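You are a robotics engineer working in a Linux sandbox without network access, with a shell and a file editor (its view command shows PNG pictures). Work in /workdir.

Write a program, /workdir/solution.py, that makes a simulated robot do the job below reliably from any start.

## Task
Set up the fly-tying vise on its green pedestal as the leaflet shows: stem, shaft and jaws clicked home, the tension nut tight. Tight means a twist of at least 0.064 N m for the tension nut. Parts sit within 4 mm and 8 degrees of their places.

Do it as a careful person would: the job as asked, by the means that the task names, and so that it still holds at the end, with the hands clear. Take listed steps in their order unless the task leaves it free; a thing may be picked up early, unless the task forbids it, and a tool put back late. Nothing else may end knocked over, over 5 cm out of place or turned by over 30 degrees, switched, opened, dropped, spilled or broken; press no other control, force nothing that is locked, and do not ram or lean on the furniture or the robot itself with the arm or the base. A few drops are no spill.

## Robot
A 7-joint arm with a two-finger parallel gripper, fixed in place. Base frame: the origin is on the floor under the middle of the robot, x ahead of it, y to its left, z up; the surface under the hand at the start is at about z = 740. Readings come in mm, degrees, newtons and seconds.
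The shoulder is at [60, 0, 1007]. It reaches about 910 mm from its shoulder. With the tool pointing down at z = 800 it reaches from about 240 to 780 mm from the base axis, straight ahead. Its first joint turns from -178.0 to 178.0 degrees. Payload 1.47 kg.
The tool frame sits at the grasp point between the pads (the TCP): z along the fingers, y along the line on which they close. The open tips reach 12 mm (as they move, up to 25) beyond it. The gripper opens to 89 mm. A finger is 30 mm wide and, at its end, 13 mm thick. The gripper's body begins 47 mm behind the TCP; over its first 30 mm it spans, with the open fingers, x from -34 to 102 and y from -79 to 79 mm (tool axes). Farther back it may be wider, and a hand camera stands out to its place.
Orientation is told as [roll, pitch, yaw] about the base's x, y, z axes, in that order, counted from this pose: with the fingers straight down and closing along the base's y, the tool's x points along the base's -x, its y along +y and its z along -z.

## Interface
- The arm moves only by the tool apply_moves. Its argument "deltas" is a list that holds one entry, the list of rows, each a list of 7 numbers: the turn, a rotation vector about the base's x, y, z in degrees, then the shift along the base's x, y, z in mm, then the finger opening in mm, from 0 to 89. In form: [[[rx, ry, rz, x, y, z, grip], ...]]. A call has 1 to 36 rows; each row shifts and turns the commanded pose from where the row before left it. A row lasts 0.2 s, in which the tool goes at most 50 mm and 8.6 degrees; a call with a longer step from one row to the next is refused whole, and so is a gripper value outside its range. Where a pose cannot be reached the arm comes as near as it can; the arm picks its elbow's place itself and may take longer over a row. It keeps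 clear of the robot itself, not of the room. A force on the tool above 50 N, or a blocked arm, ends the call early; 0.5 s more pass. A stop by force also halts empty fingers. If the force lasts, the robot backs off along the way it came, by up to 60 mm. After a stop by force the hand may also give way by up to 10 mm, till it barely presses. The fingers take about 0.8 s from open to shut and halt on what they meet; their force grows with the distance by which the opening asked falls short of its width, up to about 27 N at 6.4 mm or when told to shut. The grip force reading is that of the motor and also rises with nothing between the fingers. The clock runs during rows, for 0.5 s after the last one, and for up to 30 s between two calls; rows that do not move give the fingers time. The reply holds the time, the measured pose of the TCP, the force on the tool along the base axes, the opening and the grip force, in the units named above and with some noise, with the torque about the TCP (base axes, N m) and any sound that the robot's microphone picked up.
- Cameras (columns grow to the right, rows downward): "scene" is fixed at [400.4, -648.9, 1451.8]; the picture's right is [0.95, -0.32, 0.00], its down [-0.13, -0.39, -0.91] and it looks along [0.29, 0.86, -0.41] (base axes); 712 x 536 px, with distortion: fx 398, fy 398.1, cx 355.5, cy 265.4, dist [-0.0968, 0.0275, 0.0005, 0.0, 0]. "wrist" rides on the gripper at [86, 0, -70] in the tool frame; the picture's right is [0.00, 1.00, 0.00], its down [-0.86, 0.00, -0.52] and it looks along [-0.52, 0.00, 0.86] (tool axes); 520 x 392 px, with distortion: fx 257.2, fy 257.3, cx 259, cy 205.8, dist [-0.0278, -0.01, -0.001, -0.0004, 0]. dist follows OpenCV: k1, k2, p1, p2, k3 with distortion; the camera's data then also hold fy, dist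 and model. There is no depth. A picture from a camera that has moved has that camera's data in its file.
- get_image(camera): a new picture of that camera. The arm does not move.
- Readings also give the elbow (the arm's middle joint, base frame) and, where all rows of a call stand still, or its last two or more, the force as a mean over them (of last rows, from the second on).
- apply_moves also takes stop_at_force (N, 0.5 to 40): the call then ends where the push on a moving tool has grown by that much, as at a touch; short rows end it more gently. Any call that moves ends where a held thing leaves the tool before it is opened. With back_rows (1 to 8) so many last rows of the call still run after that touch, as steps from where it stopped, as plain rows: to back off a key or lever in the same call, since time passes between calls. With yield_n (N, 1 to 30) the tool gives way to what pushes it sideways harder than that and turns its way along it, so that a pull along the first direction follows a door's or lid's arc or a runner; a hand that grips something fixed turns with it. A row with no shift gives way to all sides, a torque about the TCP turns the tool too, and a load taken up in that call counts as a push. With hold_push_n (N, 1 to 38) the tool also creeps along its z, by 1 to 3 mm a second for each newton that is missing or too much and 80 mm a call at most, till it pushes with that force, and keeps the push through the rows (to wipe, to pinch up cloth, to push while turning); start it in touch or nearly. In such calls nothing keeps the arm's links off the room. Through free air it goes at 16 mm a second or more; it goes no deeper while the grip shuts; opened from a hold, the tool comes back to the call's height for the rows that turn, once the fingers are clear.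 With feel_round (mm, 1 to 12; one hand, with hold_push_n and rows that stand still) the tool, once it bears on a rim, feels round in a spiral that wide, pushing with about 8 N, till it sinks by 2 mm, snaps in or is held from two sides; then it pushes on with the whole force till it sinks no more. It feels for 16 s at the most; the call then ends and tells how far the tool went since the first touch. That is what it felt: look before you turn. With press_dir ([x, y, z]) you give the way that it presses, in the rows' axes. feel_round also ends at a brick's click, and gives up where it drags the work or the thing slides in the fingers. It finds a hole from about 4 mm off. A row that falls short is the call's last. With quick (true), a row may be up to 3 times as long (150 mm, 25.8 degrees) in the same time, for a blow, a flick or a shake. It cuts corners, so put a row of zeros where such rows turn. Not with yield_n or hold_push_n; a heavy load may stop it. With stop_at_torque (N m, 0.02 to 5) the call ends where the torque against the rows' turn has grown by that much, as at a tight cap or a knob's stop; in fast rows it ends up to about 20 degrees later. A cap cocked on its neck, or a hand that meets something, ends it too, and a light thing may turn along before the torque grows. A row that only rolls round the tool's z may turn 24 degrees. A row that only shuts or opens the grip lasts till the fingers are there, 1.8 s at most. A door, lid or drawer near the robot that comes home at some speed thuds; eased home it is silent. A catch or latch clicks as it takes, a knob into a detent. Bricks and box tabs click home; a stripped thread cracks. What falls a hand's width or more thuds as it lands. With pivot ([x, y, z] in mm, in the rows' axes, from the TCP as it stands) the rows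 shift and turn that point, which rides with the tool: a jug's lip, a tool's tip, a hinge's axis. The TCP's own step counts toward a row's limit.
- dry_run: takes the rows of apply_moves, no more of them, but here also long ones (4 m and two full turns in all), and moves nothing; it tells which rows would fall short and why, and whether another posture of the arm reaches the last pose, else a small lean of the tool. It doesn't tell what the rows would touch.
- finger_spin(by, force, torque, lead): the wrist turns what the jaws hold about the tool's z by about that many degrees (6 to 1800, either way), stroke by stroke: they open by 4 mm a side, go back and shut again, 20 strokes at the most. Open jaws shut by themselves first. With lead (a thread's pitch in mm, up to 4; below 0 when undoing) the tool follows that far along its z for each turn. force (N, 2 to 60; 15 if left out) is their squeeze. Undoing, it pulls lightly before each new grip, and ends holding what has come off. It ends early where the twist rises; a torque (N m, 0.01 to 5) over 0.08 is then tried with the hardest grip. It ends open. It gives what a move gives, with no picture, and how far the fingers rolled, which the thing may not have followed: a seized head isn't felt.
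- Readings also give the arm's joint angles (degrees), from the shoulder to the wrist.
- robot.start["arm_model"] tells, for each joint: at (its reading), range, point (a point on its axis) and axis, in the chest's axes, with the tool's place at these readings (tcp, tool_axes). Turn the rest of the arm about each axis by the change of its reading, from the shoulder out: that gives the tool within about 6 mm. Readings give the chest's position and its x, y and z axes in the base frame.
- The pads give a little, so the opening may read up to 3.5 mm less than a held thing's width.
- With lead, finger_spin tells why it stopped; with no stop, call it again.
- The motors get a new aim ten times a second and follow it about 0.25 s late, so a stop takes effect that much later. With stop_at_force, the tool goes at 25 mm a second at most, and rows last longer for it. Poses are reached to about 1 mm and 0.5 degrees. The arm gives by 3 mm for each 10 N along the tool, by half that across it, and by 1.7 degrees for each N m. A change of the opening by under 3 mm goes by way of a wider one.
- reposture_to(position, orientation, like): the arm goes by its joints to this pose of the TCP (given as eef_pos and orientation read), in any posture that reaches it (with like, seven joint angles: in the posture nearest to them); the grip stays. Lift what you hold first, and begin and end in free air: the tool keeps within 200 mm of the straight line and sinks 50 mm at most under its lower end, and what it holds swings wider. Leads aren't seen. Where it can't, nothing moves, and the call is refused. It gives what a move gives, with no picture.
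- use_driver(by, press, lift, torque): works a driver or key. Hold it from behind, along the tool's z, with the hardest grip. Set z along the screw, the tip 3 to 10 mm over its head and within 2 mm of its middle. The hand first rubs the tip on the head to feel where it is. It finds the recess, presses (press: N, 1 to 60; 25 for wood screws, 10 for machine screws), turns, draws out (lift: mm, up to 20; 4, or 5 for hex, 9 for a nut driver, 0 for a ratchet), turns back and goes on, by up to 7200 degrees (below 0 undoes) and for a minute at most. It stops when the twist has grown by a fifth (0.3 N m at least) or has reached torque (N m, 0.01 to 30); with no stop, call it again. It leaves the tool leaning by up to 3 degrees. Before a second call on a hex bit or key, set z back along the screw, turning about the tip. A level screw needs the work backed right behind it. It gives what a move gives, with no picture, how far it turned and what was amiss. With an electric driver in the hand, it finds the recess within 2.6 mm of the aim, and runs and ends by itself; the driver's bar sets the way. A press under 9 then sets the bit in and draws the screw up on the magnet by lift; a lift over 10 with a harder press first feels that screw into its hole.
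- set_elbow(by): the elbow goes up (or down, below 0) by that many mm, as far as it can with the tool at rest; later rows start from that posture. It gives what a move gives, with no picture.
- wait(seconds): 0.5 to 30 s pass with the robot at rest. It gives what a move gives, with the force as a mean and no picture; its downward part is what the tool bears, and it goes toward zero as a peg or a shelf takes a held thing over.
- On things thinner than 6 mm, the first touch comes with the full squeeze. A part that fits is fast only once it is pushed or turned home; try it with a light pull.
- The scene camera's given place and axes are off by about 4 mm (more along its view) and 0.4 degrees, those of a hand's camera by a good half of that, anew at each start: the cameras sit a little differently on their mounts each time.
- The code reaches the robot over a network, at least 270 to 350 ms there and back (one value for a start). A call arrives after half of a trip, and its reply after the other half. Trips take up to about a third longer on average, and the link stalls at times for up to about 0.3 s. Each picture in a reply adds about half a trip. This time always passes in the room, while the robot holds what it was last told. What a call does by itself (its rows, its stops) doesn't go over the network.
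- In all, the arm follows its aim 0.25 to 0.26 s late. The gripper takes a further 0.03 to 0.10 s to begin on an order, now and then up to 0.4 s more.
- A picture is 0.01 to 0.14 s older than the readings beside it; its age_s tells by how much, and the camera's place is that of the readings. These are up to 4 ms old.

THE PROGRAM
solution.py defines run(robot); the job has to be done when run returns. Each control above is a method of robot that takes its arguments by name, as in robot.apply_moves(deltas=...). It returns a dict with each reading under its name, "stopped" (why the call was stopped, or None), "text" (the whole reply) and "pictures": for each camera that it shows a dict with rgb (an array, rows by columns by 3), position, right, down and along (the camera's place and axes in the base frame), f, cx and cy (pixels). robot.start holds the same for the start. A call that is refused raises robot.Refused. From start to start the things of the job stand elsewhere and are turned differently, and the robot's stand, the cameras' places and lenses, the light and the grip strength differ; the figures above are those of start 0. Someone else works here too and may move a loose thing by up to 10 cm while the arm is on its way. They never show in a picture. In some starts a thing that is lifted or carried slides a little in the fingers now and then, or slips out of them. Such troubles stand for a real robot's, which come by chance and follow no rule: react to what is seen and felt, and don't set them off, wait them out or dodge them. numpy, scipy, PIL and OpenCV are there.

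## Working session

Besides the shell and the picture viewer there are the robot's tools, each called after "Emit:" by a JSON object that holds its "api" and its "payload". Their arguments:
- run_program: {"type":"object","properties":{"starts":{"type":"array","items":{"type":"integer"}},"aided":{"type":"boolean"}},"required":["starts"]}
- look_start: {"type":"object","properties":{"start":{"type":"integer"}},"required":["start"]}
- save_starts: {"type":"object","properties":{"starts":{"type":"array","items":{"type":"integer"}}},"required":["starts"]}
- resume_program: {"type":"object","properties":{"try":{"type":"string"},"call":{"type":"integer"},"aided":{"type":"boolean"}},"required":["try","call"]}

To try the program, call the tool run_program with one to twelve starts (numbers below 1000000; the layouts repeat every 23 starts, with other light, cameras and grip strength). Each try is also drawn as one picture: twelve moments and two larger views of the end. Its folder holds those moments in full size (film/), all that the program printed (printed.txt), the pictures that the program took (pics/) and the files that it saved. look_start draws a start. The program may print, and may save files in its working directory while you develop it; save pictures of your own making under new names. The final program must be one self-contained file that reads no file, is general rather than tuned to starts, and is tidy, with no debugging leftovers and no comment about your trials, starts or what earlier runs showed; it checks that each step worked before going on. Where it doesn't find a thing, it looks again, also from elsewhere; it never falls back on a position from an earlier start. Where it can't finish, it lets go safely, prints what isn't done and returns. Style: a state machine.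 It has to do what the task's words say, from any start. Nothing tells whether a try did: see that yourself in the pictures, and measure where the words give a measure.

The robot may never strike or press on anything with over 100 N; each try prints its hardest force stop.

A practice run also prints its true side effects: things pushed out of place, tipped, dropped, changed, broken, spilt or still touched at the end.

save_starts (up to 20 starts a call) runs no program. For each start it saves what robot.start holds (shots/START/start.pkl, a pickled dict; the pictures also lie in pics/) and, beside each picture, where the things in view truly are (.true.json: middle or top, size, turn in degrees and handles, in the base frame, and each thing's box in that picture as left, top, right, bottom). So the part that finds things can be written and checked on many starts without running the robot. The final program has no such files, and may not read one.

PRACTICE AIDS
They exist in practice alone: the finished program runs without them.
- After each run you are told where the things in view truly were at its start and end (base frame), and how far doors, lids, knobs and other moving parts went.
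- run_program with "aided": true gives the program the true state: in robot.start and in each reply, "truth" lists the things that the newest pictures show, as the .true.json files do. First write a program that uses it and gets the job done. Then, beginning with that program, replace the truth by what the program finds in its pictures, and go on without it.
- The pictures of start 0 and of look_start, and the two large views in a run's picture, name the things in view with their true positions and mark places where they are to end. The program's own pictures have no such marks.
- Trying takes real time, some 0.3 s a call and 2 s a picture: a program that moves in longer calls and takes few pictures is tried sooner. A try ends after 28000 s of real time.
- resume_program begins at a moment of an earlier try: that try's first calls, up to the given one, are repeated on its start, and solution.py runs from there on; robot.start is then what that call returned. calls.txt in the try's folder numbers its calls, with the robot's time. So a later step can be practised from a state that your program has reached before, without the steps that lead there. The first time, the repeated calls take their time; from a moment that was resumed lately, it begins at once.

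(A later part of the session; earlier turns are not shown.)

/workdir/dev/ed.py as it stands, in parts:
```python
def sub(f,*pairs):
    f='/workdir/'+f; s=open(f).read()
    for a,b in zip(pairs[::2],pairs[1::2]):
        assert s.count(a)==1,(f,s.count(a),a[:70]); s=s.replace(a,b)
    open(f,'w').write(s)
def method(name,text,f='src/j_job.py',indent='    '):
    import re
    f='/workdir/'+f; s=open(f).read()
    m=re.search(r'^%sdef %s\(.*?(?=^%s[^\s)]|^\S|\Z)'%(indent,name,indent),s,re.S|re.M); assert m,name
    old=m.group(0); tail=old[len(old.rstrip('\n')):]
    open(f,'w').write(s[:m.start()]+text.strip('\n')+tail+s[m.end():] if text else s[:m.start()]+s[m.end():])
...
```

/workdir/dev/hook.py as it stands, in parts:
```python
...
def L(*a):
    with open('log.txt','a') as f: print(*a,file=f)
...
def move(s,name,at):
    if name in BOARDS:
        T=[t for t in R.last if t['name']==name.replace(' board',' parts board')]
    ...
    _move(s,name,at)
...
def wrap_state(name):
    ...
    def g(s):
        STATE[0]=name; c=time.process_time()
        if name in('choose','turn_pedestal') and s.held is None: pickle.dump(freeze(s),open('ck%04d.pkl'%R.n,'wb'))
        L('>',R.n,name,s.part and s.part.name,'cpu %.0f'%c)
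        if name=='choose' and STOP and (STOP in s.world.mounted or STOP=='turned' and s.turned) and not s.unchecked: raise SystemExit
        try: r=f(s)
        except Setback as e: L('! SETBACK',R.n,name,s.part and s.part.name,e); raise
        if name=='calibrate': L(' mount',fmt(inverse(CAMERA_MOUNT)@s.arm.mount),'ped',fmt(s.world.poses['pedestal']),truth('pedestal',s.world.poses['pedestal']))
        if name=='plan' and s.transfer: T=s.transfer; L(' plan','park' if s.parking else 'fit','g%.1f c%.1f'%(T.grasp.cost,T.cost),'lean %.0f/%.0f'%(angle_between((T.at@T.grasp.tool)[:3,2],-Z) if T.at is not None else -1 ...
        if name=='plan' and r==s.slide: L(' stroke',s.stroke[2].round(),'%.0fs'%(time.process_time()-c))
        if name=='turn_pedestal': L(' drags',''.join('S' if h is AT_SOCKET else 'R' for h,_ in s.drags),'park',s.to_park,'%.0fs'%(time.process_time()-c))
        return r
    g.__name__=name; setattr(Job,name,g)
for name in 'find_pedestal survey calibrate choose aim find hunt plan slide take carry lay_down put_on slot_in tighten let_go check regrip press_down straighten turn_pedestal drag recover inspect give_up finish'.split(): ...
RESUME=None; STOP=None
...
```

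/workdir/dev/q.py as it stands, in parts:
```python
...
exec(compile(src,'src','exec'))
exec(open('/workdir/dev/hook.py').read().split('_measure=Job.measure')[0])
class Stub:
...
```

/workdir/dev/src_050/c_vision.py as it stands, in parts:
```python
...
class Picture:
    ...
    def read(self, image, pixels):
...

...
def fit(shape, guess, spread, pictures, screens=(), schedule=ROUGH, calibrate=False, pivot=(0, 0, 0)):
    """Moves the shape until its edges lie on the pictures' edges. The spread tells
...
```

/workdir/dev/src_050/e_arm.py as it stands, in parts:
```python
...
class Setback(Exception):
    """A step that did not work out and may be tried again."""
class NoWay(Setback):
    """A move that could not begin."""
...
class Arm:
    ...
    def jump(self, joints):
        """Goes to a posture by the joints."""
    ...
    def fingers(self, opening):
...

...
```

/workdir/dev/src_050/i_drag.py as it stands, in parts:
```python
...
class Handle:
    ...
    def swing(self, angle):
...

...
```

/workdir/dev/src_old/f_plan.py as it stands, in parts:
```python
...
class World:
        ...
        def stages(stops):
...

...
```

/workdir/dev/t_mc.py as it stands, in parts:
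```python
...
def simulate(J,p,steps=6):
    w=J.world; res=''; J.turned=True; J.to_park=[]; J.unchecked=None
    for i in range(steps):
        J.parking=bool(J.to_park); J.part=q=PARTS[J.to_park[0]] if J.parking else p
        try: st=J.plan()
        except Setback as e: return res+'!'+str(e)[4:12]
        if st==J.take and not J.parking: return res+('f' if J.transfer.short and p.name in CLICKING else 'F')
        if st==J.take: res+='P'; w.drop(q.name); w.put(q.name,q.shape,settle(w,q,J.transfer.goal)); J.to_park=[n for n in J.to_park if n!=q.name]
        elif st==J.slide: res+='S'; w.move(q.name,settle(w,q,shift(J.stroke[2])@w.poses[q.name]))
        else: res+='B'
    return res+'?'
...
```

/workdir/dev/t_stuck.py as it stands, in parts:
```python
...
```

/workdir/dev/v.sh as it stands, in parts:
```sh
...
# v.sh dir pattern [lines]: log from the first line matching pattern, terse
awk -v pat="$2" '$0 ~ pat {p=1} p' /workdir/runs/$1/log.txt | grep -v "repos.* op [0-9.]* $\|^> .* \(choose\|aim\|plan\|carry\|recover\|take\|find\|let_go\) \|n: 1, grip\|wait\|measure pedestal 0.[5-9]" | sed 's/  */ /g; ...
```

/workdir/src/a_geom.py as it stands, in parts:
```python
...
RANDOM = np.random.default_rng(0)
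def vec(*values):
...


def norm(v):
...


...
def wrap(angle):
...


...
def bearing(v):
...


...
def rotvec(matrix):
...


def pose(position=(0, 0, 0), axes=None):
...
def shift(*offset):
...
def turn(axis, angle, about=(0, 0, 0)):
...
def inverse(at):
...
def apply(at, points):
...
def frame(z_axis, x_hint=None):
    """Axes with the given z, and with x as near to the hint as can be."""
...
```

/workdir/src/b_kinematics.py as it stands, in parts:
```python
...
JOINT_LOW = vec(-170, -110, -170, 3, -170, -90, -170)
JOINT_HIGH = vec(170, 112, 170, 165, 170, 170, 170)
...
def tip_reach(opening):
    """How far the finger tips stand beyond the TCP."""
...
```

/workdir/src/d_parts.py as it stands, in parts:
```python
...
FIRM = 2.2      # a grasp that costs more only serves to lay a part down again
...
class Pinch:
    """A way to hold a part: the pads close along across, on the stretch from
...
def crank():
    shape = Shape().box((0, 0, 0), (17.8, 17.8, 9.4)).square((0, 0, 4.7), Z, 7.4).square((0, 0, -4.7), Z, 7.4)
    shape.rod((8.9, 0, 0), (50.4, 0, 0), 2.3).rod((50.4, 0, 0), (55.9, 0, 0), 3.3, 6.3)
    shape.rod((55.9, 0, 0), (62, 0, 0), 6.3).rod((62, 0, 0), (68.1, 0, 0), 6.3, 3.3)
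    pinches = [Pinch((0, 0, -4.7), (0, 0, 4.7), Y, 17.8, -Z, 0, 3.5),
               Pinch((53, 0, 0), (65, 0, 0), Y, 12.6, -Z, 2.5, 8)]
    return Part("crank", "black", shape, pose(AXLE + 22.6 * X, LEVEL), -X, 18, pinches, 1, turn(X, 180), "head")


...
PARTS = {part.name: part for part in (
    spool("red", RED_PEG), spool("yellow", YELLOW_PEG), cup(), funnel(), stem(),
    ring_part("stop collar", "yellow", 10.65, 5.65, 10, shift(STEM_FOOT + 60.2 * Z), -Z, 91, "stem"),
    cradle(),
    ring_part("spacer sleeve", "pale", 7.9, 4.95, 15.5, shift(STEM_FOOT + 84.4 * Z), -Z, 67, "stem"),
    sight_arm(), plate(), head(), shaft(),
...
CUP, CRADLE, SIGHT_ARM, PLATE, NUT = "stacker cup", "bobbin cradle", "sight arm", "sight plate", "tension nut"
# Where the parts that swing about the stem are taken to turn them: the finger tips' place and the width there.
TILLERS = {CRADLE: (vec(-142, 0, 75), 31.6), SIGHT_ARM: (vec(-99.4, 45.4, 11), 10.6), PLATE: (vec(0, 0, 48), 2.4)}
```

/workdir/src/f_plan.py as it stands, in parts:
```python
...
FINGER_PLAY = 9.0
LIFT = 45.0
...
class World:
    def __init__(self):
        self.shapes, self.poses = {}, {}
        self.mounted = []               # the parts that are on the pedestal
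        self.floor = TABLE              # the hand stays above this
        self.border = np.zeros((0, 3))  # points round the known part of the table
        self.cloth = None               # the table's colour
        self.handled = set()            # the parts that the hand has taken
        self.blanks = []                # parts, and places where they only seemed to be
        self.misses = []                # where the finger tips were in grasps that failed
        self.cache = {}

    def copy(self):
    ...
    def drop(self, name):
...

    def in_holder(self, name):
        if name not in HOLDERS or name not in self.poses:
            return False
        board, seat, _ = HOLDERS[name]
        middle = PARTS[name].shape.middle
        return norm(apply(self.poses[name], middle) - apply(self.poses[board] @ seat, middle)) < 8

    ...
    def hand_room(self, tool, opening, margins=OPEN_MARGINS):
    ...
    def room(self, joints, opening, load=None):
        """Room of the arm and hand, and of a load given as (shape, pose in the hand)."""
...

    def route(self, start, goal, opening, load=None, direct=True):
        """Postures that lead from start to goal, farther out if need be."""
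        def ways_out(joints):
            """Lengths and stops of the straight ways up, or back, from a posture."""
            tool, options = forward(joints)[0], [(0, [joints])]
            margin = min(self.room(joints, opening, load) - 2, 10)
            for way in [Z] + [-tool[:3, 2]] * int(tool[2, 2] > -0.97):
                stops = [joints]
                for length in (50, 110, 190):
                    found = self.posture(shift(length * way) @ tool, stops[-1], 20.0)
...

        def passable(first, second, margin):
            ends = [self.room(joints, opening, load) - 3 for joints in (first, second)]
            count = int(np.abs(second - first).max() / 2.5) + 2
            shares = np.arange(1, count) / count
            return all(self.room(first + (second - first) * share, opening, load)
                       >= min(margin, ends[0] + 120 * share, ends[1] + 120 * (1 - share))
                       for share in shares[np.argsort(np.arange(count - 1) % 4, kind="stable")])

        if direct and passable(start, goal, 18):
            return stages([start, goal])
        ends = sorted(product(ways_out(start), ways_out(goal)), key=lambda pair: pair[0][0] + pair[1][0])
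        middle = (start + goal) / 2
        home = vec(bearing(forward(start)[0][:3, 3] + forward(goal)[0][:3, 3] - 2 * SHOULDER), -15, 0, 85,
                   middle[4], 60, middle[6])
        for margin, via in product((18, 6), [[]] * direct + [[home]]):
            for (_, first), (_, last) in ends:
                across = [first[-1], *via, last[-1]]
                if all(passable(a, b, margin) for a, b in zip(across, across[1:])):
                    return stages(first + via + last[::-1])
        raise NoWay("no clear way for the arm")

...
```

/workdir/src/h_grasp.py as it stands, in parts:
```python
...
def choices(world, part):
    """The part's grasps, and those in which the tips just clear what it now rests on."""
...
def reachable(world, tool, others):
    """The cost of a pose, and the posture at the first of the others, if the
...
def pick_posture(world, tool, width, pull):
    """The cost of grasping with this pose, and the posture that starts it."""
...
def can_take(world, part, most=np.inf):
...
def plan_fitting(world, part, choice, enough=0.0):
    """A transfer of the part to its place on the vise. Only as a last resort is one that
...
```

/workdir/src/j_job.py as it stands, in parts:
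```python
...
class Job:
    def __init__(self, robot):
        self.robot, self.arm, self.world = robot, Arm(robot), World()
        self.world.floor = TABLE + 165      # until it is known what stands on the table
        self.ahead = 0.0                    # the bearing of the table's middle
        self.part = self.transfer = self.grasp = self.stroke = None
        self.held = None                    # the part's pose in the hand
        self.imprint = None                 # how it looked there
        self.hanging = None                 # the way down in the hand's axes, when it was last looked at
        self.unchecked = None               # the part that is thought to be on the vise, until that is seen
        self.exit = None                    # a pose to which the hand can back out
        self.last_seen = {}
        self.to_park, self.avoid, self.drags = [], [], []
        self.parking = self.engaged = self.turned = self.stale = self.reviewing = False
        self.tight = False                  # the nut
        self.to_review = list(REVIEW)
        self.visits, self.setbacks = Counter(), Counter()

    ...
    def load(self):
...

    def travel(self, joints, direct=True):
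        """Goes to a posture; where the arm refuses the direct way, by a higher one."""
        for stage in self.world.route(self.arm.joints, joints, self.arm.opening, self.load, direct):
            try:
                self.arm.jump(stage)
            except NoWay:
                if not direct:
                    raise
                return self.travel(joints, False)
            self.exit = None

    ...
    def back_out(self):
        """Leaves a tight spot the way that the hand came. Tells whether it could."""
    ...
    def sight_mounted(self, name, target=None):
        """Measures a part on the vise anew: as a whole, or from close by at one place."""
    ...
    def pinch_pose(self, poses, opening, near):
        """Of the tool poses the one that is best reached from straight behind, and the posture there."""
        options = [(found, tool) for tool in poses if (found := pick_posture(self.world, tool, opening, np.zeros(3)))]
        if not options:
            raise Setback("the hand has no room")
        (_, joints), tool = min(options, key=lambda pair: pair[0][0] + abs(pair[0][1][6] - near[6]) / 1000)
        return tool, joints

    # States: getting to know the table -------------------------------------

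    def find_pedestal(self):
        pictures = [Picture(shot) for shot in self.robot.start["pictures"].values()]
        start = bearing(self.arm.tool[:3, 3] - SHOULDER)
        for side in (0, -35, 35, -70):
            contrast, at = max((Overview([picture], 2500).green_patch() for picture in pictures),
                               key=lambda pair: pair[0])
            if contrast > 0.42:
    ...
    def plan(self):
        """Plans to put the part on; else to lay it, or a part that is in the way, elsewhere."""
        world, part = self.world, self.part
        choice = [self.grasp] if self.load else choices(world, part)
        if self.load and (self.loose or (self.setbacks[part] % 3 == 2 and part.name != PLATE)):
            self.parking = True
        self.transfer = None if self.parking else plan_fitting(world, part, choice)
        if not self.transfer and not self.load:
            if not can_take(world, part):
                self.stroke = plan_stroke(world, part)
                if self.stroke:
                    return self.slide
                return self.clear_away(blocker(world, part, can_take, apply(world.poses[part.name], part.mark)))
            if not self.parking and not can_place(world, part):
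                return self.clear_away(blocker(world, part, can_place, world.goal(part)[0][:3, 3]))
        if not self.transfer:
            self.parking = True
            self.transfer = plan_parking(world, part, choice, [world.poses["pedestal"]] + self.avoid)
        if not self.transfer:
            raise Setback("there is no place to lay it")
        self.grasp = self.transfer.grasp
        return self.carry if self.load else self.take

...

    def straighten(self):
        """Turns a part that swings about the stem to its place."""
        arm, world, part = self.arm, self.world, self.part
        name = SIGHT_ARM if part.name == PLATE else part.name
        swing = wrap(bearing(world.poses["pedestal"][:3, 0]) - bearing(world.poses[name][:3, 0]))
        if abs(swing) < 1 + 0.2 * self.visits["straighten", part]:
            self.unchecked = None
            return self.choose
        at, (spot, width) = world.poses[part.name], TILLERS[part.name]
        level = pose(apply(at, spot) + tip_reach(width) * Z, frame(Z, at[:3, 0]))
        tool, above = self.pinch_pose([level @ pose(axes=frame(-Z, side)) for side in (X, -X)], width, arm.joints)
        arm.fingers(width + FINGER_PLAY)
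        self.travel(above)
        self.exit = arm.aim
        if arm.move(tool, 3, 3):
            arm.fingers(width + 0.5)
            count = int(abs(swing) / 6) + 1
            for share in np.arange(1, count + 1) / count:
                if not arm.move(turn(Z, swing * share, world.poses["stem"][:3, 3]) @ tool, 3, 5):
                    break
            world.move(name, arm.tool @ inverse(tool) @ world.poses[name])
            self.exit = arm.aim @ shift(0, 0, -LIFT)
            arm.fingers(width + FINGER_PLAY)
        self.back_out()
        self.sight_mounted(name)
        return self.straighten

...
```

```bash
cd /workdir/dev; rm -f /tmp/mc_*; (OMP_NUM_THREADS=1 timeout 560 python t_mc.py 10 head crank "tension nut" washer > /tmp/o1.txt 2>&1 &  OMP_NUM_THREADS=1 timeout 560 python t_mc.py 10 shaft jaws > /tmp/o2.txt 2>&1; wait); cat /tmp/o1.txt /tmp/o2.txt | sed 's/hand has/room/g' | cut -c1-170
```

```text
head 0 [0. 0. 1.] F F F F F F F F F F (5s)
head 1 [-0.1 -1.   0.1] F F !room !room F F F !room F F (15s)
head 2 [-0.1  1.   0.1] BSPPF PF PF F PF PF BPPF PF PF PF (33s)
head 3 [-1. -0.  0.] PF PF PPF !room PF PPF PF PF PF PF (13s)
head 4 [ 1.  0. -0.] F PF F PF F F F !room F PF (13s)
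head 5 [-0.1  0.2 -1. ] PPF PF PF PF PPF PF PF PF PF PF (34s)
head 6 [-0.1 -0.2 -1. ] PF PF PF PF PF PF PF PPF PF PF (29s)
crank 0 [0. 0. 1.] PF F F F F F F F F F (11s)
crank 1 [-0.1 -0.9  0.4] !room !room !room !room !room !room !room !room !room !room (45s)
crank 2 [-0.1  0.9  0.4] !room !room !room !room !room !room !room !room !room !room (48s)
crank 3 [-1.  0.  0.] F PF F F F F F F F F (52s)
crank 4 [1. 0. 0.] F PF PF F F F PF F F F (12s)
crank 5 [-0.  1. -0.] !room !room !room !room !room !room !room !room !room !room (43s)
tension nut 0 [0. 0. 1.] F PF F !room PF F PF PF F F (81s)
tension nut 1 [-0.6  0.8 -0. ] PF PF PF PF PF PF PF PF PF PF (45s)
shaft 1 [-0.5  0.   0.9] F F F F F F F F F F (57s)
shaft 2 [0. 1. 0.] f f f f Sf f Pf f SPf f (30s)
shaft 3 [ 0. -1.  0.] F f F F F f f F f F (12s)
shaft 4 [ 0.9 -0.  -0.4] Pf Pf !room Pf Pf Pf PF Pf Pf Pf (36s)
shaft 5 [-0.   0.1 -1. ] PF PF PF Pf PF Pf Pf Pf Pf Pf (35s)
jaws 1 [0.6 0.1 0.8] PPPPPP? PPPPPP? PPPPPP? PPPPPP? PPPPPP? PPPPPP? !room !room PPPPPP? PPPPPP? (172s)
jaws 2 [0.6 0.3 0.7] PPPPPP? PPPPPP? PPPPPP? SPPPPP? PPPPPP? PPPPPP? SPPPPP? PPPPPP? !room SPPPPP? (182s)
```

```bash
cd /workdir/dev; cp -r ../src src_051; cat > /tmp/e1.py <<'E'
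exec(open('/workdir/dev/ed.py').read())
# router
sub('src/f_plan.py',
'''    def route(self, start, goal, opening, load=None, direct=True):
        """Postures that lead from start to goal, farther out if need be."""''',
'''    def route(self, start, goal, opening, load=None, refusals=0):
        """Postures that lead from start to goal: farther out if need be, or after the arm has refused other ways."""''',
'''        def passable(first, second, margin):
            ends = [self.room(joints, opening, load) - 3 for joints in (first, second)]
            count = int(np.abs(second - first).max() / 2.5) + 2''',
'''        def winding_way(joints):
            """Stops from a posture to home, found by random steps."""
            paths = [[joints]]
            for _ in range(1500):
                path = paths[RANDOM.integers(len(paths))]
                step = np.clip(path[-1] + RANDOM.normal(0, RANDOM.uniform(1, 12), 7), JOINT_LOW, JOINT_HIGH)
                if self.room(step, opening, load) > 5 and passable(path[-1], step, 4):
                    paths.append(path + [step])
                    if passable(step, home, 6):
                        return paths[-1]
            raise NoWay("no clear way for the arm")

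        def passable(first, second, margin):
            ends = [self.room(joints, opening, load) - 3 for joints in (first, second)]
            count = int(np.abs(second - first).max() / (2.5 if margin > 4 else 1.2)) + 2''',
'''        if direct and passable(start, goal, 18):''','''        if not refusals and passable(start, goal, 18):''',
'''product((18, 6), [[]] * direct + [[home]]):''','''product((18, 6), ([], [home])[refusals:]):''',
'''                    return stages(first + via + last[::-1])
        raise NoWay("no clear way for the arm")''',
'''                    return stages(first + via + last[::-1])
        return stages(winding_way(start) + [home] + winding_way(goal)[::-1])''',
'''    def in_holder(self, name):''',
'''    def swing(self, name):
        """How far a part on the stem is turned from its place."""
        return wrap(bearing(self.poses[name][:3, 0]) - bearing(self.poses["pedestal"][:3, 0]))

    def in_holder(self, name):''')
sub('src/j_job.py',
'''    def travel(self, joints, direct=True):
        """Goes to a posture; where the arm refuses the direct way, by a higher one."""
        for stage in self.world.route(self.arm.joints, joints, self.arm.opening, self.load, direct):
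            try:
                self.arm.jump(stage)
            except NoWay:
                if not direct:
                    raise
                return self.travel(joints, False)''',
'''    def travel(self, joints, refusals=0):
        """Goes to a posture; where the arm refuses one way, by another."""
        for stage in self.world.route(self.arm.joints, joints, self.arm.opening, self.load, refusals):
            try:
                self.arm.jump(stage)
            except NoWay:
                if refusals == 4:
                    raise
                return self.travel(joints, refusals + 1)''')
E
python /tmp/e1.py; sed -i 's/^for nm,way in.*/for nm,way in ():/; s/^t=time.time(); print(len(w.route.*/for _ in range(5):\n    t=time.time(); r=w.route(q,T.before,17.9,ld); print(len(r),"%.1fs"%(time.time()-t),*[forward(j)[0][:3,3].round().astype(int) for j in r[:7]])/' t_stuck.py; OMP_NUM_THREADS=1 python t_stuck.py; grep -n "^import\|^from\|RANDOM =" ../src/a_geom.py
```

```text
17.9 3.272563023740956 [  -0.   16.  -66.  163.  104.   73. -166.] [ -25.  -10.   -7.  137.   25.   64. -124.]
[   1.    4.  -59.  162.  107.   59. -162.] [ 368. -202.  811.] [ 0.88  0.1  -0.47] 6.416774369555183 57.78848823874273 floor/2
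6 0.4s [ 362 -229  845] [ 543 -256 1155] [ 555  -65 1491] [ 550 -128 1182] [ 402 -121  935] [ 408 -120  919]
6 0.4s [ 242 -446  922] [ 471 -382 1259] [ 555  -65 1491] [ 533 -139 1208] [ 394 -142  959] [ 408 -120  919]
5 0.4s [ 345 -245  813] [ 558 -252 1128] [ 555  -65 1491] [ 451 -141  977] [ 408 -120  919]
6 0.4s [ 365 -250  841] [ 553 -254 1132] [ 555  -65 1491] [ 557 -133 1192] [ 416 -134  939] [ 408 -120  919]
6 0.5s [ 335 -215  787] [ 296 -381  865] [ 539 -316 1138] [ 555  -65 1491] [ 460    9 1110] [ 408 -120  919]
1:import copy
2:import heapq
3:from collections import Counter
4:from contextlib import suppress
5:from dataclasses import dataclass, replace
6:from functools import cache, cached_property
7:from itertools import chain, product, takewhile
9:import cv2
10:import numpy as np
11:from scipy.spatial import ConvexHull, KDTree
12:from scipy.spatial.distance import cdist
13:from scipy.spatial.transform import Rotation
20:RANDOM = np.random.default_rng(0)
```

```bash
cd /workdir/dev; cat > /tmp/e2.py <<'E'
exec(open('/workdir/dev/ed.py').read())
sub('src/d_parts.py',
'''# Where the parts that swing about the stem are taken to turn them: the finger tips' place and the width there.
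TILLERS = {CRADLE: (vec(-142, 0, 75), 31.6), SIGHT_ARM: (vec(-99.4, 45.4, 11), 10.6), PLATE: (vec(0, 0, 48), 2.4)}''',
'''# Where the parts that swing about the stem may be taken to turn them, and their width there.
TILLERS = {CRADLE: [((-142, 0, 87), 31.6), ((-142, 0, 55), 4.2), ((-142, 0, 25), 4.2), ((-105, 0, 7.7), 4.2)],
           SIGHT_ARM: [((-99.4, 45.4, 22), 10.6), ((-113, 45.4, 12), 10.6)],
           PLATE: [((0, 0, 60), 2.4), ((-38, 0, 50), 2.4), ((38, 0, 50), 2.4)]}''',
'''               Pinch((53, 0, 0), (65, 0, 0), Y, 12.6, -Z, 2.5, 8)]''',
'''               Pinch((53, 0, 0), (65, 0, 0), Y, 12.6, -Z, 2.5, 8), Pinch((0, -8.9, 0), (0, 8.9, 0), Z, 9.4, Y, FIRM, 8)]''')
open('/workdir/src/h_grasp.py','a').write('''

def can_fit(world, part):
    return bool(plan_fitting(world, part, choices(world, part), np.inf))


def riders(world, name):
    """A part on the stem, and what swings along with it."""
    return [other for other in world.mounted if name in (other, PARTS[other].base)]


def plan_swing(world, name, angle):
    """How to turn a part about the stem by that angle, or by some of it: the tool's
    poses along the arc, the width between the fingers, and the posture before the first pose."""
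    centre, rest, options = world.poses["stem"][:3, 3], world.copy(), []
    for other in riders(world, name):
        rest.drop(other)
    motions = [turn(Z, step, centre) for step in np.linspace(0, angle, int(abs(angle) / 6) + 2)[:9]]
    for other, lean, side in product(riders(world, name), (0, 20, -20, 40, -40, 60, -60, 85, -85), (X, -X)):
        at = world.poses[other]
        for spot, width in TILLERS[other]:
            tool = (pose(apply(at, spot), frame(Z, at[:3, 0])) @ turn(Y, lean) @ pose(axes=frame(-Z, side))
                    @ shift(0, 0, 12 - tip_reach(width)))
            if found := pick_posture(world, tool, width, np.zeros(3)):
                arc = list(takewhile(lambda stop: reachable(rest, tool, [stop, stop @ shift(0, 0, -LIFT)]) and all(
                    rest.hand_room(stop @ shift(0, 0, -back), width + FINGER_PLAY) >= 0 for back in (0, 20, LIFT)),
                    [motion @ tool for motion in motions]))
                if len(arc) > 1:
                    options.append((found[0] + abs(lean) / 60 - len(arc), arc, width, found[1]))
    return min(options, key=lambda option: option[0])[1:] if options else None


def plan_clearing(world, part, able):
    """Angles to which the sight arm or the cradle could be swung, each to its own side,
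    so that the hand would be able to move this part."""
    names = [name for name in (SIGHT_ARM, CRADLE) if name in world.mounted]
    for angles in sorted(product((0, -45, -90, -135), (0, 45, 90, 135)), key=lambda pair: np.abs(pair).sum() + 99 * all(pair)):
        swings = {name: angle for name, angle in zip((SIGHT_ARM, CRADLE), angles) if angle}
        if swings and set(swings) <= set(names) and np.ptp(angles) < 200 and all(
                abs(angle - world.swing(name)) > 15 for name, angle in swings.items()):
            there, centre = world.copy(), world.poses["stem"][:3, 3]
            for name, angle in swings.items():
                there.move(name, turn(Z, angle - world.swing(name), centre) @ world.poses[name])
            if all(swings_clear(world, name, angle) for name, angle in swings.items()) and able(there, part):
                return swings
    return {}


def swings_clear(world, name, angle):
    """Whether nothing is in the way of a part that swings about the stem to that angle."""
    centre, moving = world.poses["stem"][:3, 3], riders(world, name)
    cloud = np.vstack([apply(world.poses[other], PARTS[other].shape.cloud) for other in moving])
    cloud = cloud[np.linalg.norm((cloud - centre)[:, :2], axis=1) > 30]
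    others = KDTree(world.cloud(tuple(moving)))
    return all(others.query(apply(turn(Z, step, centre), cloud))[0].min() > 5
               for step in np.linspace(0, angle - world.swing(name), 30)[3:])
''')
method('straighten','''
    def straighten(self):
        """Turns a part that swings about the stem to its place."""
        name = SIGHT_ARM if self.part.name == PLATE else self.part.name
        if abs(self.world.swing(name)) < 1 + 0.2 * self.visits["straighten", self.part]:
            self.unchecked = None
            return self.choose
        self.swing_to(name, 0)
        return self.straighten

    def make_room(self):
        """Swings parts on the stem out of the hand's way; the last inspection turns them back."""
        for name, angle in self.swings.items():
            if abs(self.world.swing(name) - angle) > 8:
                self.swing_to(name, angle)
                return self.make_room
        return self.choose
''')
sub('src/j_job.py',
'''    # States: getting to know the table''',
'''    def swing_to(self, name, angle):
        """Turns a part about the stem toward that angle from its place, loosely held, and measures it anew."""
        arm, world = self.arm, self.world
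        found = plan_swing(world, name, angle - world.swing(name))
        if not found:
            raise Setback("the hand has no room")
        (tool, *arc), width, above = found
        arm.fingers(width + FINGER_PLAY)
        self.travel(above)
        self.exit = arm.aim
        if arm.move(tool, 3, 3):
            arm.fingers(width + 0.5)
            all(arm.move(stop, 3, 5) for stop in arc)
            world.move(name, arm.tool @ inverse(tool) @ world.poses[name])
            self.exit = arm.aim @ shift(0, 0, -LIFT)
            arm.fingers(width + FINGER_PLAY)
        self.back_out()
        self.sight_mounted(name)

    # States: getting to know the table''',
'''        if not self.transfer and not self.load:
            if not can_take(world, part):
''','''        if not self.transfer and not self.load:
            takable = can_take(world, part)
            for able in [can_fit] * (part.name in world.handled and not self.parking) + [can_take] * (not takable):
                self.swings = plan_clearing(world, part, able)
                if self.swings:
                    return self.make_room
            if not takable:
''',
'''        self.to_park, self.avoid, self.drags = [], [], []
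''','''        self.to_park, self.avoid, self.drags, self.swings = [], [], [], {}
''')
sub('dev/hook.py',"press_down straighten turn_pedestal","press_down straighten make_room turn_pedestal",
"        if name=='plan' and r==s.slide:","        if name=='plan' and r==s.make_room: L(' swings',s.swings,'%.0fs'%(time.process_time()-c))\n        if name=='plan' and r==s.slide:")
sub('dev/t_mc.py',"        else: res+='B'","""        elif st==J.make_room:
            for n,a in J.swings.items():
                res+='(%s%d'%(n[0],a)
                while abs(w.swing(n)-a)>8:
                    f=plan_swing(w,n,a-w.swing(n))
                    if not f: return res+'!swing'
                    w.move(n,f[0][-1]@inverse(f[0][0])@w.poses[n]); res+='.'
                res+=')'
        else: res+='B'""","J.turned=True;","J.turned=True; w.handled.add(p.name);")
E
python /tmp/e2.py; cat > t_re.py <<'E'
"""t_re.py files: simulate saved failing cases again"""
exec(open('t_mc.py').read().split("if __name__")[0])
for f in sys.argv[1:]:
    name=' '.join(f.split('_')[1:-2]); J=load(f)[0]; p=PARTS[name]; t=time.time()
    c=apply(inverse(J.world.poses['pedestal'])@J.world.poses[name],p.shape.middle)
    print(f[8:-4],c.round().astype(int),simulate(J,p,4),'%.0fs'%(time.time()-t),flush=True)
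E
(OMP_NUM_THREADS=1 timeout 560 python t_re.py /tmp/mc_head* /tmp/mc_tens* /tmp/mc_shaft* /tmp/mc_crank_?_[12].pkl > /tmp/o1.txt 2>&1 &  OMP_NUM_THREADS=1 timeout 560 python t_re.py /tmp/mc_jaws_?_[1-7].pkl > /tmp/o2.txt 2>&1; wait); cat /tmp/o1.txt /tmp/o2.txt | cut -c1-170
```

```text
head_1_3 [-40  21  27] (s-45.)(b90..)PF 25s
head_1_4 [-40  34  27] (s-90..)F 6s
head_1_8 [118  31  11] !hand has 12s
head_3_4 [-346  -63   23] !hand has 16s
head_4_8 [223 276  15] !hand has 32s
tension_nut_0_4 [96 31  5] !hand has 149s
shaft_4_3 [-53  17  51] (b90..)PF 68s
crank_1_1 [-318   98    8] PF 6s
crank_1_2 [  14 -144    8] PF 5s
crank_2_1 [  51 -132    8] PF 5s
crank_2_2 [ 84 262   8] PF 7s
crank_5_1 [-560  -54    8] PF 6s
crank_5_2 [147 -54   8] PF 7s
jaws_1_1 [124 -20   9] P(s-45.)F 20s
jaws_1_2 [326  51  17] P(s-45.)F 16s
jaws_1_3 [ 49 133   9] P(s-45.)F 24s
jaws_1_4 [-49 152  17] P(s-45.)F 38s
jaws_1_5 [161 -74   9] P(s-45.)F 43s
jaws_1_6 [-155   12    9] PPPP? 109s
jaws_1_7 [-36   0  25] !hand has 103s
jaws_2_1 [ 182 -139    8] (s-45.)F 8s
jaws_2_2 [217 307  16] (s-45.)F 8s
jaws_2_3 [103 218  16] (s-135...)F 17s
jaws_2_4 [58 73  8] SP(s-45.)F 66s
jaws_2_5 [217 110  16] P(s-45.)F 37s
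jaws_2_6 [114 100   8] (s-135...)F 23s
```

```bash
cd /workdir/dev; OMP_NUM_THREADS=1 timeout 560 python t_pick.py /tmp/mc_head_1_8.pkl /tmp/mc_head_3_4.pkl /tmp/mc_head_4_8.pkl /tmp/mc_tension_nut_0_4.pkl /tmp/mc_jaws_1_7.pkl | cut -c1-220
```

```text
/tmp/mc_head_1_8.pkl can_lift True h 0.0 [552. 274. 751.] [-0.08 -0.99  0.1 ]
   29.3 {'pedestal/3': 325, 'pedestal/1': 325, 'pedestal/7': 82, 'pedestal/5': 23, 'pedestal/4': 23, 'stem/6': 10}
   16.8 {'pedestal/6': 84, 'pedestal/7': 38, 'stem/6': 38, 'pedestal/5': 36, 'pedestal/4': 36, 'floor/0': 16}
/tmp/mc_head_3_4.pkl can_lift True h 0.0 [632. 272. 763.] [-1.  0.  0.]
   21.7 {'head board/7': 64, 'floor/0': 11, 'head board/6': 10, 'leaflet/9': 9, 'head board/4': 8, 'head board/5': 5}
   16.8 {'head board/7': 183, 'head board/1': 107, 'head board/9': 94, 'head board/3': 49, 'head board/8': 35, 'head board/2': 11}
/tmp/mc_head_4_8.pkl can_lift True h 0.0 [820. 153. 755.] [1. 0. 0.]
   21.7 {'head board/7': 74, 'ik': 54, 'head board/9': 31, 'head board/2': 22, 'head board/0': 14, 'head board/8': 12}
   16.8 {'head board/4': 100, 'head board/5': 100, 'ik': 87, 'head board/3': 44, 'leaflet/7': 43, 'floor/0': 43}
/tmp/mc_tension_nut_0_4.pkl can_lift True h 0.0 [541. 292. 745.] [0. 0. 1.]
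   21.3 {'pedestal/1': 2431, 'pedestal/3': 2423, 'pedestal/5': 1408, 'pedestal/4': 1349, 'pedestal/7': 1176, 'pedestal/0': 796}
/tmp/mc_jaws_1_7.pkl can_lift True h 0.0 [612. -14. 765.] [0.56 0.07 0.83]
   17.9 {'pedestal/2': 271, 'pedestal/0': 266, 'pedestal/7': 197, 'pedestal/3': 149, 'pedestal/1': 148, 'pedestal/5': 105}
   11.7 {'pedestal/1': 111, 'pedestal/0': 110, 'pedestal/3': 110, 'pedestal/2': 106, 'pedestal/4': 99, 'pedestal/5': 98}
```

```bash
cd /workdir/dev; for d in 051_start122 051_start133; do echo == $d; awk '/^DROP [0-9]* sight plate/{p=1} /^GIVEUP/{p=0} p' ../runs/$d/log.txt | grep "^ plan\|SETBACK\|slid \|^ close\|grip: 0.0} .* op [68]\|op [68][0-9.]* stopped" | grep -v "n: 1[0-9], grip: 0.0} .* op [68][0-9.]* $" | sed 's/  */ /g; s/\[ /[/g; s/sum: \[0.0, 0.0, 0.0\], //; s/ t [0-9.]* / /; s/^ close sight plate \([0-9.]*\).* up/ close \1 up/' | cut -c1-140 | head -48; done
```

```text
== 051_start122
 close 0.70 up [0. 1. -0.01] h 0.0 err [0.7 -0.1 0.4] 3
 close 0.76 up [0.01 1. 0.01] h 0.0 err [-0.3 -0.5 0.6] 3
 plan park g2.1 c3.8 lean 0/89 short 22.5 w 84.5 [0. -13.8 36. ] r[-69.3 -69.3 -69.3] up [0.2 -0. 1. ] 2s
! SETBACK 740 take sight plate no clear way for the arm
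 close 0.74 up [0.01 1. 0.01] h 0.0 err [-0.4 -0.3 0.7] 3
 plan park g2.3 c4.0 lean 1/86 short 16.5 w 62.6 [0. -20. 31.3] r[0. 127.3 127.3] up [-1. -0.1 0.1] 5s
 783 apply {n: 1, grip: 0.0} [399.8, 417.0, 761.4] F [0.5, 0.8, 5.4] op 62.0 
! SETBACK 787 carry sight plate it slipped out of the fingers
 close 0.76 up [-0. 1. -0.01] h 0.0 err [-0.5 -0.5 0.4] 3
 plan park g2.3 c3.3 lean 0/85 short 12.0 w 62.6 [0. -20.2 31.3] r[0. 127.3 127.3] up [-1. -0.1 0.3] 5s
! SETBACK 858 take sight plate the fingers closed to 2.9 mm instead of 62.6
 close 0.27 up [-0.99 -0.03 -0.1 ] h 0.0 err [-12.2 -35.3 44.1] 3
 close 0.70 up [0. 1. -0.01] h 0.0 err [-0. 0.3 0.5] 3
 plan park g2.3 c2.6 lean 0/87 short 10.5 w 62.6 [0. -20.1 31.3] r[0. 127.3 127.3] up [-1. -0.1 -0.3] 3s
 928 apply {n: 1, grip: 0.0} [479.0, 458.9, 761.8] F [1.0, -0.9, 3.3] op 62.0 
! SETBACK 933 carry sight plate it slipped out of the fingers
 close 0.63 up [0.01 1. -0. ] h 0.0 err [0.2 0.2 0.2] 3
 plan park g5.4 c5.5 lean 0/90 short 0.0 w 62.6 [33. 13. 31.3] r[90. -0. -0.] up [1. 0. 0.] 2s
 986 apply {n: 1, grip: 0.0} [375.5, 449.5, 760.7] F [0.5, -0.3, 5.2] op 61.9 
 slid False true [0.3 0.1 3.2] 0.77
 995 apply {stop_at_force: 3, sum: [0.0, 0.0, -34.5], n: 24, grip: 0.0} [154.3, 462.9, 822.0] F [0.2, 0.2, 0.0] op 61.9 stopped in row 24: t
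 996 apply {hold_push_n: 1, n: 4, grip: 0.0} [154.2, 462.9, 821.9] F [-0.5, -0.4, 2.6] op 61.9 
 close 0.72 up [0.01 1. -0.01] h 0.0 err [-1.1 0.5 1.2] 3
 close 0.71 up [-0. 1. -0.01] h 0.0 err [-0.9 -0.7 0.6] 3
 plan park g1.9 c2.4 lean 1/74 short 7.5 w 84.5 [0. -13.7 31. ] r[-69.3 -69.3 -69.3] up [0. -0.3 1. ] 4s
 1041 apply {stop_at_force: 2, sum: [0.0, 0.0, -9.4], n: 14, grip: 89.0} [134.3, 479.0, 760.4] F [-0.2, -0.5, 1.6] op 88.7 stopped in row 13
 1043 apply {n: 1, grip: 0.0} [136.2, 479.4, 762.7] F [-0.7, -1.5, 4.9] op 84.0 
 slid True true [-0.7 0.4 0.2] 0.24 -> 0.79 [0. 0. 2.4] [0. 0.8 0. ]
 plan park g1.9 c2.5 lean -1/79 short 3.0 w 84.5 [0. -12.8 32. ] r[-69.8 -69.8 -68.9] up [0.3 -0.2 0.9] 1s
 slid False true [-1. -0.2 1. ] 0.91
 1056 apply {stop_at_force: 3, sum: [-0.0, 0.0, -51.0], n: 34, grip: 0.0} [451.4, 463.6, 791.0] F [0.4, 0.2, -0.1] op 84.0 the forearm leant
 close 0.69 up [0. 1. 0.] h 0.0 err [0.3 -0.2 0.2] 3
 close 0.65 up [-0. 1. 0.] h 0.0 err [0.4 -0.2 0.4] 3
 plan park g2.1 c3.3 lean 0/88 short 24.0 w 84.5 [0. -13.8 36. ] r[-69.3 -69.3 -69.3] up [0.1 -0. 1. ] 1s
 1096 apply {stop_at_force: 2, sum: [0.0, 0.0, -9.3], n: 14, grip: 89.0} [447.2, 488.9, 751.7] F [0.4, -0.7, 0.2] op 88.6 stopped in row 13:
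 1098 apply {n: 1, grip: 0.0} [446.8, 489.3, 754.0] F [-0.8, -2.1, 3.6] op 83.9 
 slid True true [-0.2 0.3 2.2] 0.47 -> 0.91 [0. 0. 0.6] [0. -1.5 0. ]
 plan park g2.1 c4.1 lean -1/86 short 24.0 w 84.5 [0. -11.6 35.1] r[-68.2 -68.2 -70. ] up [0.1 -0.1 1. ] 1s
 slid False true [-0.1 -0.1 2.4] 0.84
 1110 apply {stop_at_force: 3, sum: [0.0, 0.0, -30.0], n: 21, grip: 0.0} [204.6, 499.3, 810.7] F [-0.1, 1.3, -0.5] op 83.9 
== 051_start133
 close 0.62 up [0.27 0.96 -0. ] h 0.0 err [0.2 -0.4 -0.4] 3
 plan park g2.7 c2.8 lean 9/65 short 0.0 w 62.6 [-6.3 -15.2 31.3] r[25.1 113.4 113.4] up [-1. -0. 0.] 4s
 628 apply {n: 1, grip: 0.0} [260.3, 688.7, 768.8] F [0.6, 0.6, 0.0] op 62.2 
 slid False true [0.4 0.2 0.9] 0.62
 637 apply {stop_at_force: 3, sum: [0.0, 0.0, -34.5], n: 24, grip: 0.0} [149.2, 541.4, 796.3] F [0.7, 0.9, 0.3] op 62.2 stopped in row 24: t
 638 apply {hold_push_n: 1, n: 4, grip: 0.0} [149.3, 541.5, 796.2] F [0.4, 0.3, 2.9] op 62.2 
 close 0.72 up [-0.01 1. -0.01] h 0.0 err [0.2 -0. 1. ] 3
 close 0.73 up [-0. 1. -0.01] h 0.0 err [-0.4 -0.4 0.7] 3
 plan park g1.9 c2.5 lean 1/73 short 0.0 w 84.5 [0. -13.6 31. ] r[-69.3 -69.3 -69.3] up [-0. -0.3 1. ] 4s
 678 apply {stop_at_force: 2, sum: [-0.0, 0.1, -9.4], n: 14, grip: 89.0} [166.1, 540.9, 760.3] F [-0.3, -0.3, 0.4] op 88.6 stopped in row 13
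 680 apply {n: 1, grip: 0.0} [166.5, 541.7, 763.1] F [0.2, -0.2, 3.6] op 84.2 
 slid True true [0.3 0.2 -0.2] 0.13 -> 0.78 [-0. 0. 3.] [0. 2.3 0. ]
 plan park g1.9 c3.5 lean -1/85 short 21.0 w 84.5 [0. -13.8 31.7] r[-71. -71. -68.2] up [0.1 -0.1 1. ] 1s
 slid False true [-0.2 -0.1 0.2] 0.81
 695 apply {stop_at_force: 3, sum: [-0.0, 0.0, -33.0], n: 23, grip: 0.0} [189.2, 537.8, 806.2] F [0.7, 0.3, -0.3] op 84.2 
 close 0.75 up [-0.01 1. 0.02] h 0.0 err [0.4 -0.3 0.9] 3
 close 0.63 up [-0. 1. 0.] h 0.0 err [0.5 -0.4 0.4] 3
 plan park g2.3 c3.0 lean 0/82 short 6.0 w 62.6 [0. -20.1 31.3] r[0. 127.3 127.3] up [-1. -0.1 0.2] 7s
 740 apply {n: 1, grip: 0.0} [210.8, 567.5, 768.2] F [-0.6, -0.3, 4.7] op 62.1 
 slid True true [-0.6 -0. 3.4] 0.30 -> 0.87 [1.2 0. -0.2] [0. 0.8 0. ]
 plan park g2.3 c2.7 lean -1/67 short 24.0 w 62.6 [0.3 -16.4 31.3] r[0.8 126.9 126.9] up [-0.1 -0.4 -0.9] 2s
! SETBACK 752 carry sight plate it slipped out of the fingers
 close 0.67 up [-0.32 0.95 0.01] h 0.0 err [1. -0.2 -0.2] 3
 plan park g2.6 c2.7 lean 2/73 short 0.0 w 62.6 [-4.7 -17.1 31.3] r[17.7 118.1 118.1] up [-1. -0. 0.] 3s
 802 apply {n: 1, grip: 0.0} [68.4, 492.3, 773.4] F [-0.7, -0.7, 0.5] op 61.8 
 slid False true [-0.8 -0.5 0.1] 0.69
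 810 apply {stop_at_force: 3, sum: [-0.0, 0.0, -34.5], n: 23, grip: 0.0} [165.7, 573.6, 796.2] F [0.1, -0.2, 1.0] op 61.8 stopped in row 23:
 811 apply {hold_push_n: 1, n: 4, grip: 0.0} [165.6, 573.7, 796.2] F [0.4, -0.1, 2.6] op 61.8 
 close 0.66 up [0.01 1. 0. ] h 0.0 err [-1.3 -0.4 0.8] 3
 close 0.63 up [0. 1. -0.02] h 0.0 err [0.1 -0.7 1.1] 3
 plan park g2.4 c4.0 lean 1/90 short 22.5 w 62.6 [-5. -20.3 31.3] r[0. 127.3 127.3] up [-1. -0. 0.2] 4s
! SETBACK 847 take sight plate it slipped out of the fingers
 close 0.62 up [0. 1. 0.01] h 0.0 err [0.3 -0.3 0.5] 3
 plan park g2.5 c3.1 lean 0/85 short 15.0 w 62.6 [-5. -20.1 31.3] r[0. 127.3 127.3] up [-1. -0.1 -0. ] 3s
 913 apply {n: 1, grip: 0.0} [159.4, 577.0, 770.2] F [-0.4, 0.8, 3.6] op 62.0 
 slid True true [-0.1 -0.1 2.5] 0.21 -> 0.76 [0. 0. 1.2] [0. -0.8 0. ]
 plan park g2.5 c3.7 lean -1/85 short 7.5 w 62.6 [-5.4 -17.7 31.3] r[0.8 -126.9 -126.9] up [-1. -0.1 0.1] 1s
! SETBACK 922 carry sight plate it slipped out of the fingers
 close 0.74 up [0. 1. -0.] h 0.0 err [-0.7 0.1 0.4] 3
 plan park g2.1 c3.4 lean 0/81 short 19.5 w 84.5 [0. -13.8 26. ] r[-69.3 -69.3 -69.3] up [0. -0.2 1. ] 2s
 970 apply {stop_at_force: 2, sum: [0.0, 0.0, -9.4], n: 14, grip: 89.0} [406.0, 144.5, 753.2] F [0.2, -0.5, 0.5] op 88.6 stopped in row 14: 
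 972 apply {n: 1, grip: 0.0} [406.4, 145.2, 753.9] F [-1.7, -0.5, 5.6] op 83.9 
 slid True true [-0.2 -0. 0.4] 0.18 -> 0.76 [-0. 0. 1.8] [0. 0.8 0. ]
 plan park g2.1 c3.1 lean -1/80 short 21.0 w 84.5 [0. -12.8 26.2] r[-69.8 -69.8 -68.9] up [0.1 -0.2 1. ] 1s
 slid False true [0.1 -0.4 1.2] 0.87
 982 apply {stop_at_force: 3, sum: [0.0, 0.0, -33.0], n: 23, grip: 0.0} [174.9, 548.3, 803.5] F [0.4, 0.5, -1.5] op 83.9 
```

```bash
cd /workdir/dev; ls ../runs/051_start1{22,33}/p*held_sight_plate.pkl; sed -n '/^def fit(/,/^def [a-z_]*(/p' ../src/c_vision.py | head -70; grep -n "^FINE\|^ROUGH\|^FLAT" ../src/*.py; python - <<'E'
import cv2,glob,numpy as np
fs=sorted(glob.glob('/workdir/runs/051_start133/f*held_sight_plate.jpg'))
print(fs)
ims=[cv2.imread(f) for f in fs if any(k in f for k in('0688','0694','0690','0689','0687','0979','0980','0981','0978','0977'))][:4]
cv2.imwrite('v.png',np.vstack(ims))
E
```

```text
../runs/051_start122/p1050_held_sight_plate.pkl
../runs/051_start122/p1106_held_sight_plate.pkl
../runs/051_start133/p0687_held_sight_plate.pkl
../runs/051_start133/p0748_held_sight_plate.pkl
../runs/051_start133/p0921_held_sight_plate.pkl
../runs/051_start133/p0979_held_sight_plate.pkl
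def fit(shape, guess, spread, pictures, screens=(), schedule=ROUGH, calibrate=False, pivot=(0, 0, 0)):
    """Moves the shape until its edges lie on the pictures' edges. The spread tells
    how far it may be from the guess: three shifts, and three turns about its pivot.
    With calibrate, the camera's mount on the hand is corrected as well."""
    at = guess.copy()
    limits = np.r_[spread, (2, 2, 3, 0.3, 0.3, 0.3) if calibrate else [1e-4] * 6, [0.25] * 3 * len(pictures)]
    total = np.zeros(len(limits))
    for reach, sigma in schedule:
        rows, offsets, weights, shown = [], [], [], []
        for k, picture in enumerate(pictures):
            points, pixels, normals = visible_edges(shape, at, picture, screens)
            if len(points) < 4:
                continue
            axes, depth = picture.camera[:3, :3], picture.project(points)[1]
            pull = np.c_[normals * picture.focal, -(normals * (pixels - picture.centre)).sum(1)] / depth[:, None]
            pull = pull @ axes.T
            row = np.zeros((len(points), len(limits)))
            row[:, :6] = np.c_[pull, np.radians(np.cross(points - apply(at, pivot), pull))]
            row[:, 6:12] = -np.c_[pull @ axes, np.radians(np.cross(points - picture.eye, pull)) @ axes]
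            row[:, 12 + 3 * k:15 + 3 * k] = -pull
            slack = row[:, 12:] @ total[12:]
            offset, weight = picture.peaks(pixels + slack[:, None] * normals, normals, reach)
            rows.append(row), offsets.append(offset), weights.append(weight), shown.append((picture, points, normals))
        if not rows:
            return Match(guess, 0.0, [])
        rows, offsets, weights = np.vstack(rows), np.vstack(offsets), np.vstack(weights)
        stiffness, change = 6 * sigma ** 2 / limits ** 2, np.zeros(len(limits))
        for _ in range(8):
            belief = weights * np.exp(-0.5 * ((offsets - (rows @ change)[:, None]) / sigma) ** 2)
            belief /= belief.sum(1, keepdims=True) + 0.1
            change = np.linalg.solve(rows.T @ (rows * belief.sum(1)[:, None]) + np.diag(stiffness),
                                     rows.T @ (belief * offsets).sum(1) - stiffness * total)
        total += change
        at = shift(change[:3]) @ turn(change[3:6], norm(change[3:6]), apply(at, pivot)) @ at
        if calibrate:
            pictures[0].mount[:] = pictures[0].mount @ pose(change[6:9], rotation(change[9:12]))
    agreement = (weights * np.exp(-0.5 * ((offsets - (rows @ change)[:, None]) / 0.8) ** 2)).max(1)
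    shares = np.split(agreement, np.cumsum([len(points) for _, points, _ in shown]))
    return Match(at, agreement.sum() / (len(agreement) + 5), [(*each, share) for each, share in zip(shown, shares)])


def rate(shape, poses, pictures, slack):
../src/c_vision.py:103:ROUGH = ((9, 3.5), (7, 2.5), (5, 1.7), (4, 1.1), (3, 0.8))
../src/c_vision.py:104:FINE = ROUGH[2:]
../src/g_find.py:89:FLAT = (5, 5, 0.01, 0.01, 0.01, 3)
['/workdir/runs/051_start133/f0636_held_sight_plate.jpg', '/workdir/runs/051_start133/f0687_held_sight_plate.jpg', '/workdir/runs/051_start133/f0694_held_sight_plate.jpg', '/workdir/runs/051_start133/f0748_held_sight_plate.jpg', '/workdir/runs/051_start133/f0809_held_sight_plate.jpg', '/workdir/runs/051_start133/f0921_held_sight_plate.jpg', '/workdir/runs/051_start133/f0979_held_sight_plate.jpg', '/workdir/runs/051_start133/f0981_held_sight_plate.jpg']
```

View /workdir/dev/v.png

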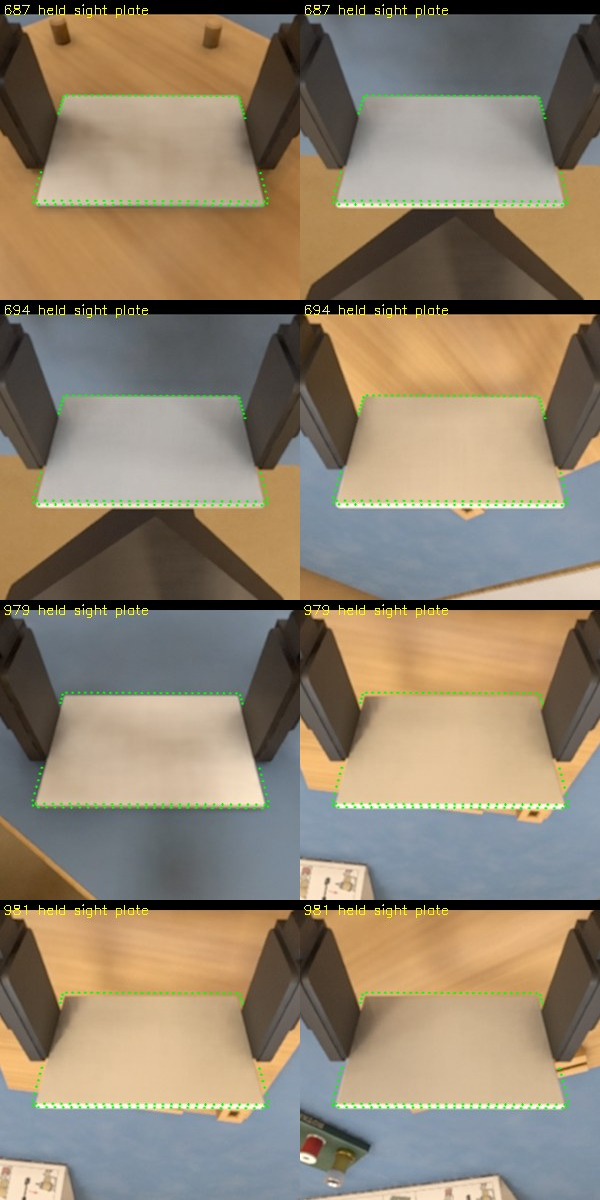

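```bash
cd /workdir/dev; cat > t_hp.py <<'E'
exec(open('q.py').read())
p=PARTS[PLATE]
for f,true in (('051_start122/p1050',(-0.7,0.4,0.2)),('051_start122/p1106',(-0.2,0.3,2.2)),('051_start133/p0687',(0.3,0.2,-0.2)),('051_start133/p0979',(-0.2,0,0.4))):
    J,P,m=load(f+'_held_sight_plate.pkl'); old=m['old']
    for pic in P:
        pivot=p.shape.middle
        r=fit(p.shape,old,(2,0.5,3,0.5,3,1.5),[pic],pivot=pivot)
        print(f,'%.2f'%r.score,'moved',(apply(r.at,pivot)-apply(old,pivot)).round(1),rotvec(r.at@inverse(old)).round(1))
E
OMP_NUM_THREADS=1 python t_hp.py; grep -h "slid True\|slid False" ../runs/051_start122/log.txt | sed -n '/0.24 ->/,+4p'; grep -h "slid " ../runs/051_start133/log.txt | sed -n '/0.13 ->/,+1p;/0.18 ->/,+1p'
```

```text
051_start122/p1050 0.72 moved [-1.4  0.1  4.7] [ 0.   1.1 -0.2]
051_start122/p1050 0.75 moved [-1.9  0.   5.1] [0.  1.2 0. ]
051_start122/p1106 0.70 moved [-1.3  0.1  4.1] [-0.   0.  -0.1]
051_start122/p1106 0.81 moved [-1.7  0.   4.5] [-0.1  0.7 -0. ]
051_start133/p0687 0.68 moved [-0.2  0.1  4.3] [-0.  -0.9 -0. ]
051_start133/p0687 0.64 moved [-0.9  0.1  4.7] [ 0.1  0.1 -0.1]
051_start133/p0979 0.65 moved [-0.7  0.1  4. ] [-0.1 -0.2  0.1]
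051_start133/p0979 0.58 moved [-1.5  0.2  4.4] [ 0.1  1.  -0.1]
 slid True true [-0.7  0.4  0.2] 0.24 -> 0.79 [0.  0.  2.4] [0.  0.8 0. ]
 slid False true [-1.  -0.2  1. ] 0.91
 slid True true [-0.2  0.3  2.2] 0.47 -> 0.91 [0.  0.  0.6] [ 0.  -1.5  0. ]
 slid False true [-0.1 -0.1  2.4] 0.84
 slid False true [ 1.1 -0.4  0.1] 0.94
 slid True true [ 0.3  0.2 -0.2] 0.13 -> 0.78 [-0.  0.  3.] [0.  2.3 0. ]
 slid False true [-0.2 -0.1  0.2] 0.81
 slid True true [-0.2 -0.   0.4] 0.18 -> 0.76 [-0.   0.   1.8] [0.  0.8 0. ]
 slid False true [ 0.1 -0.4  1.2] 0.87
```

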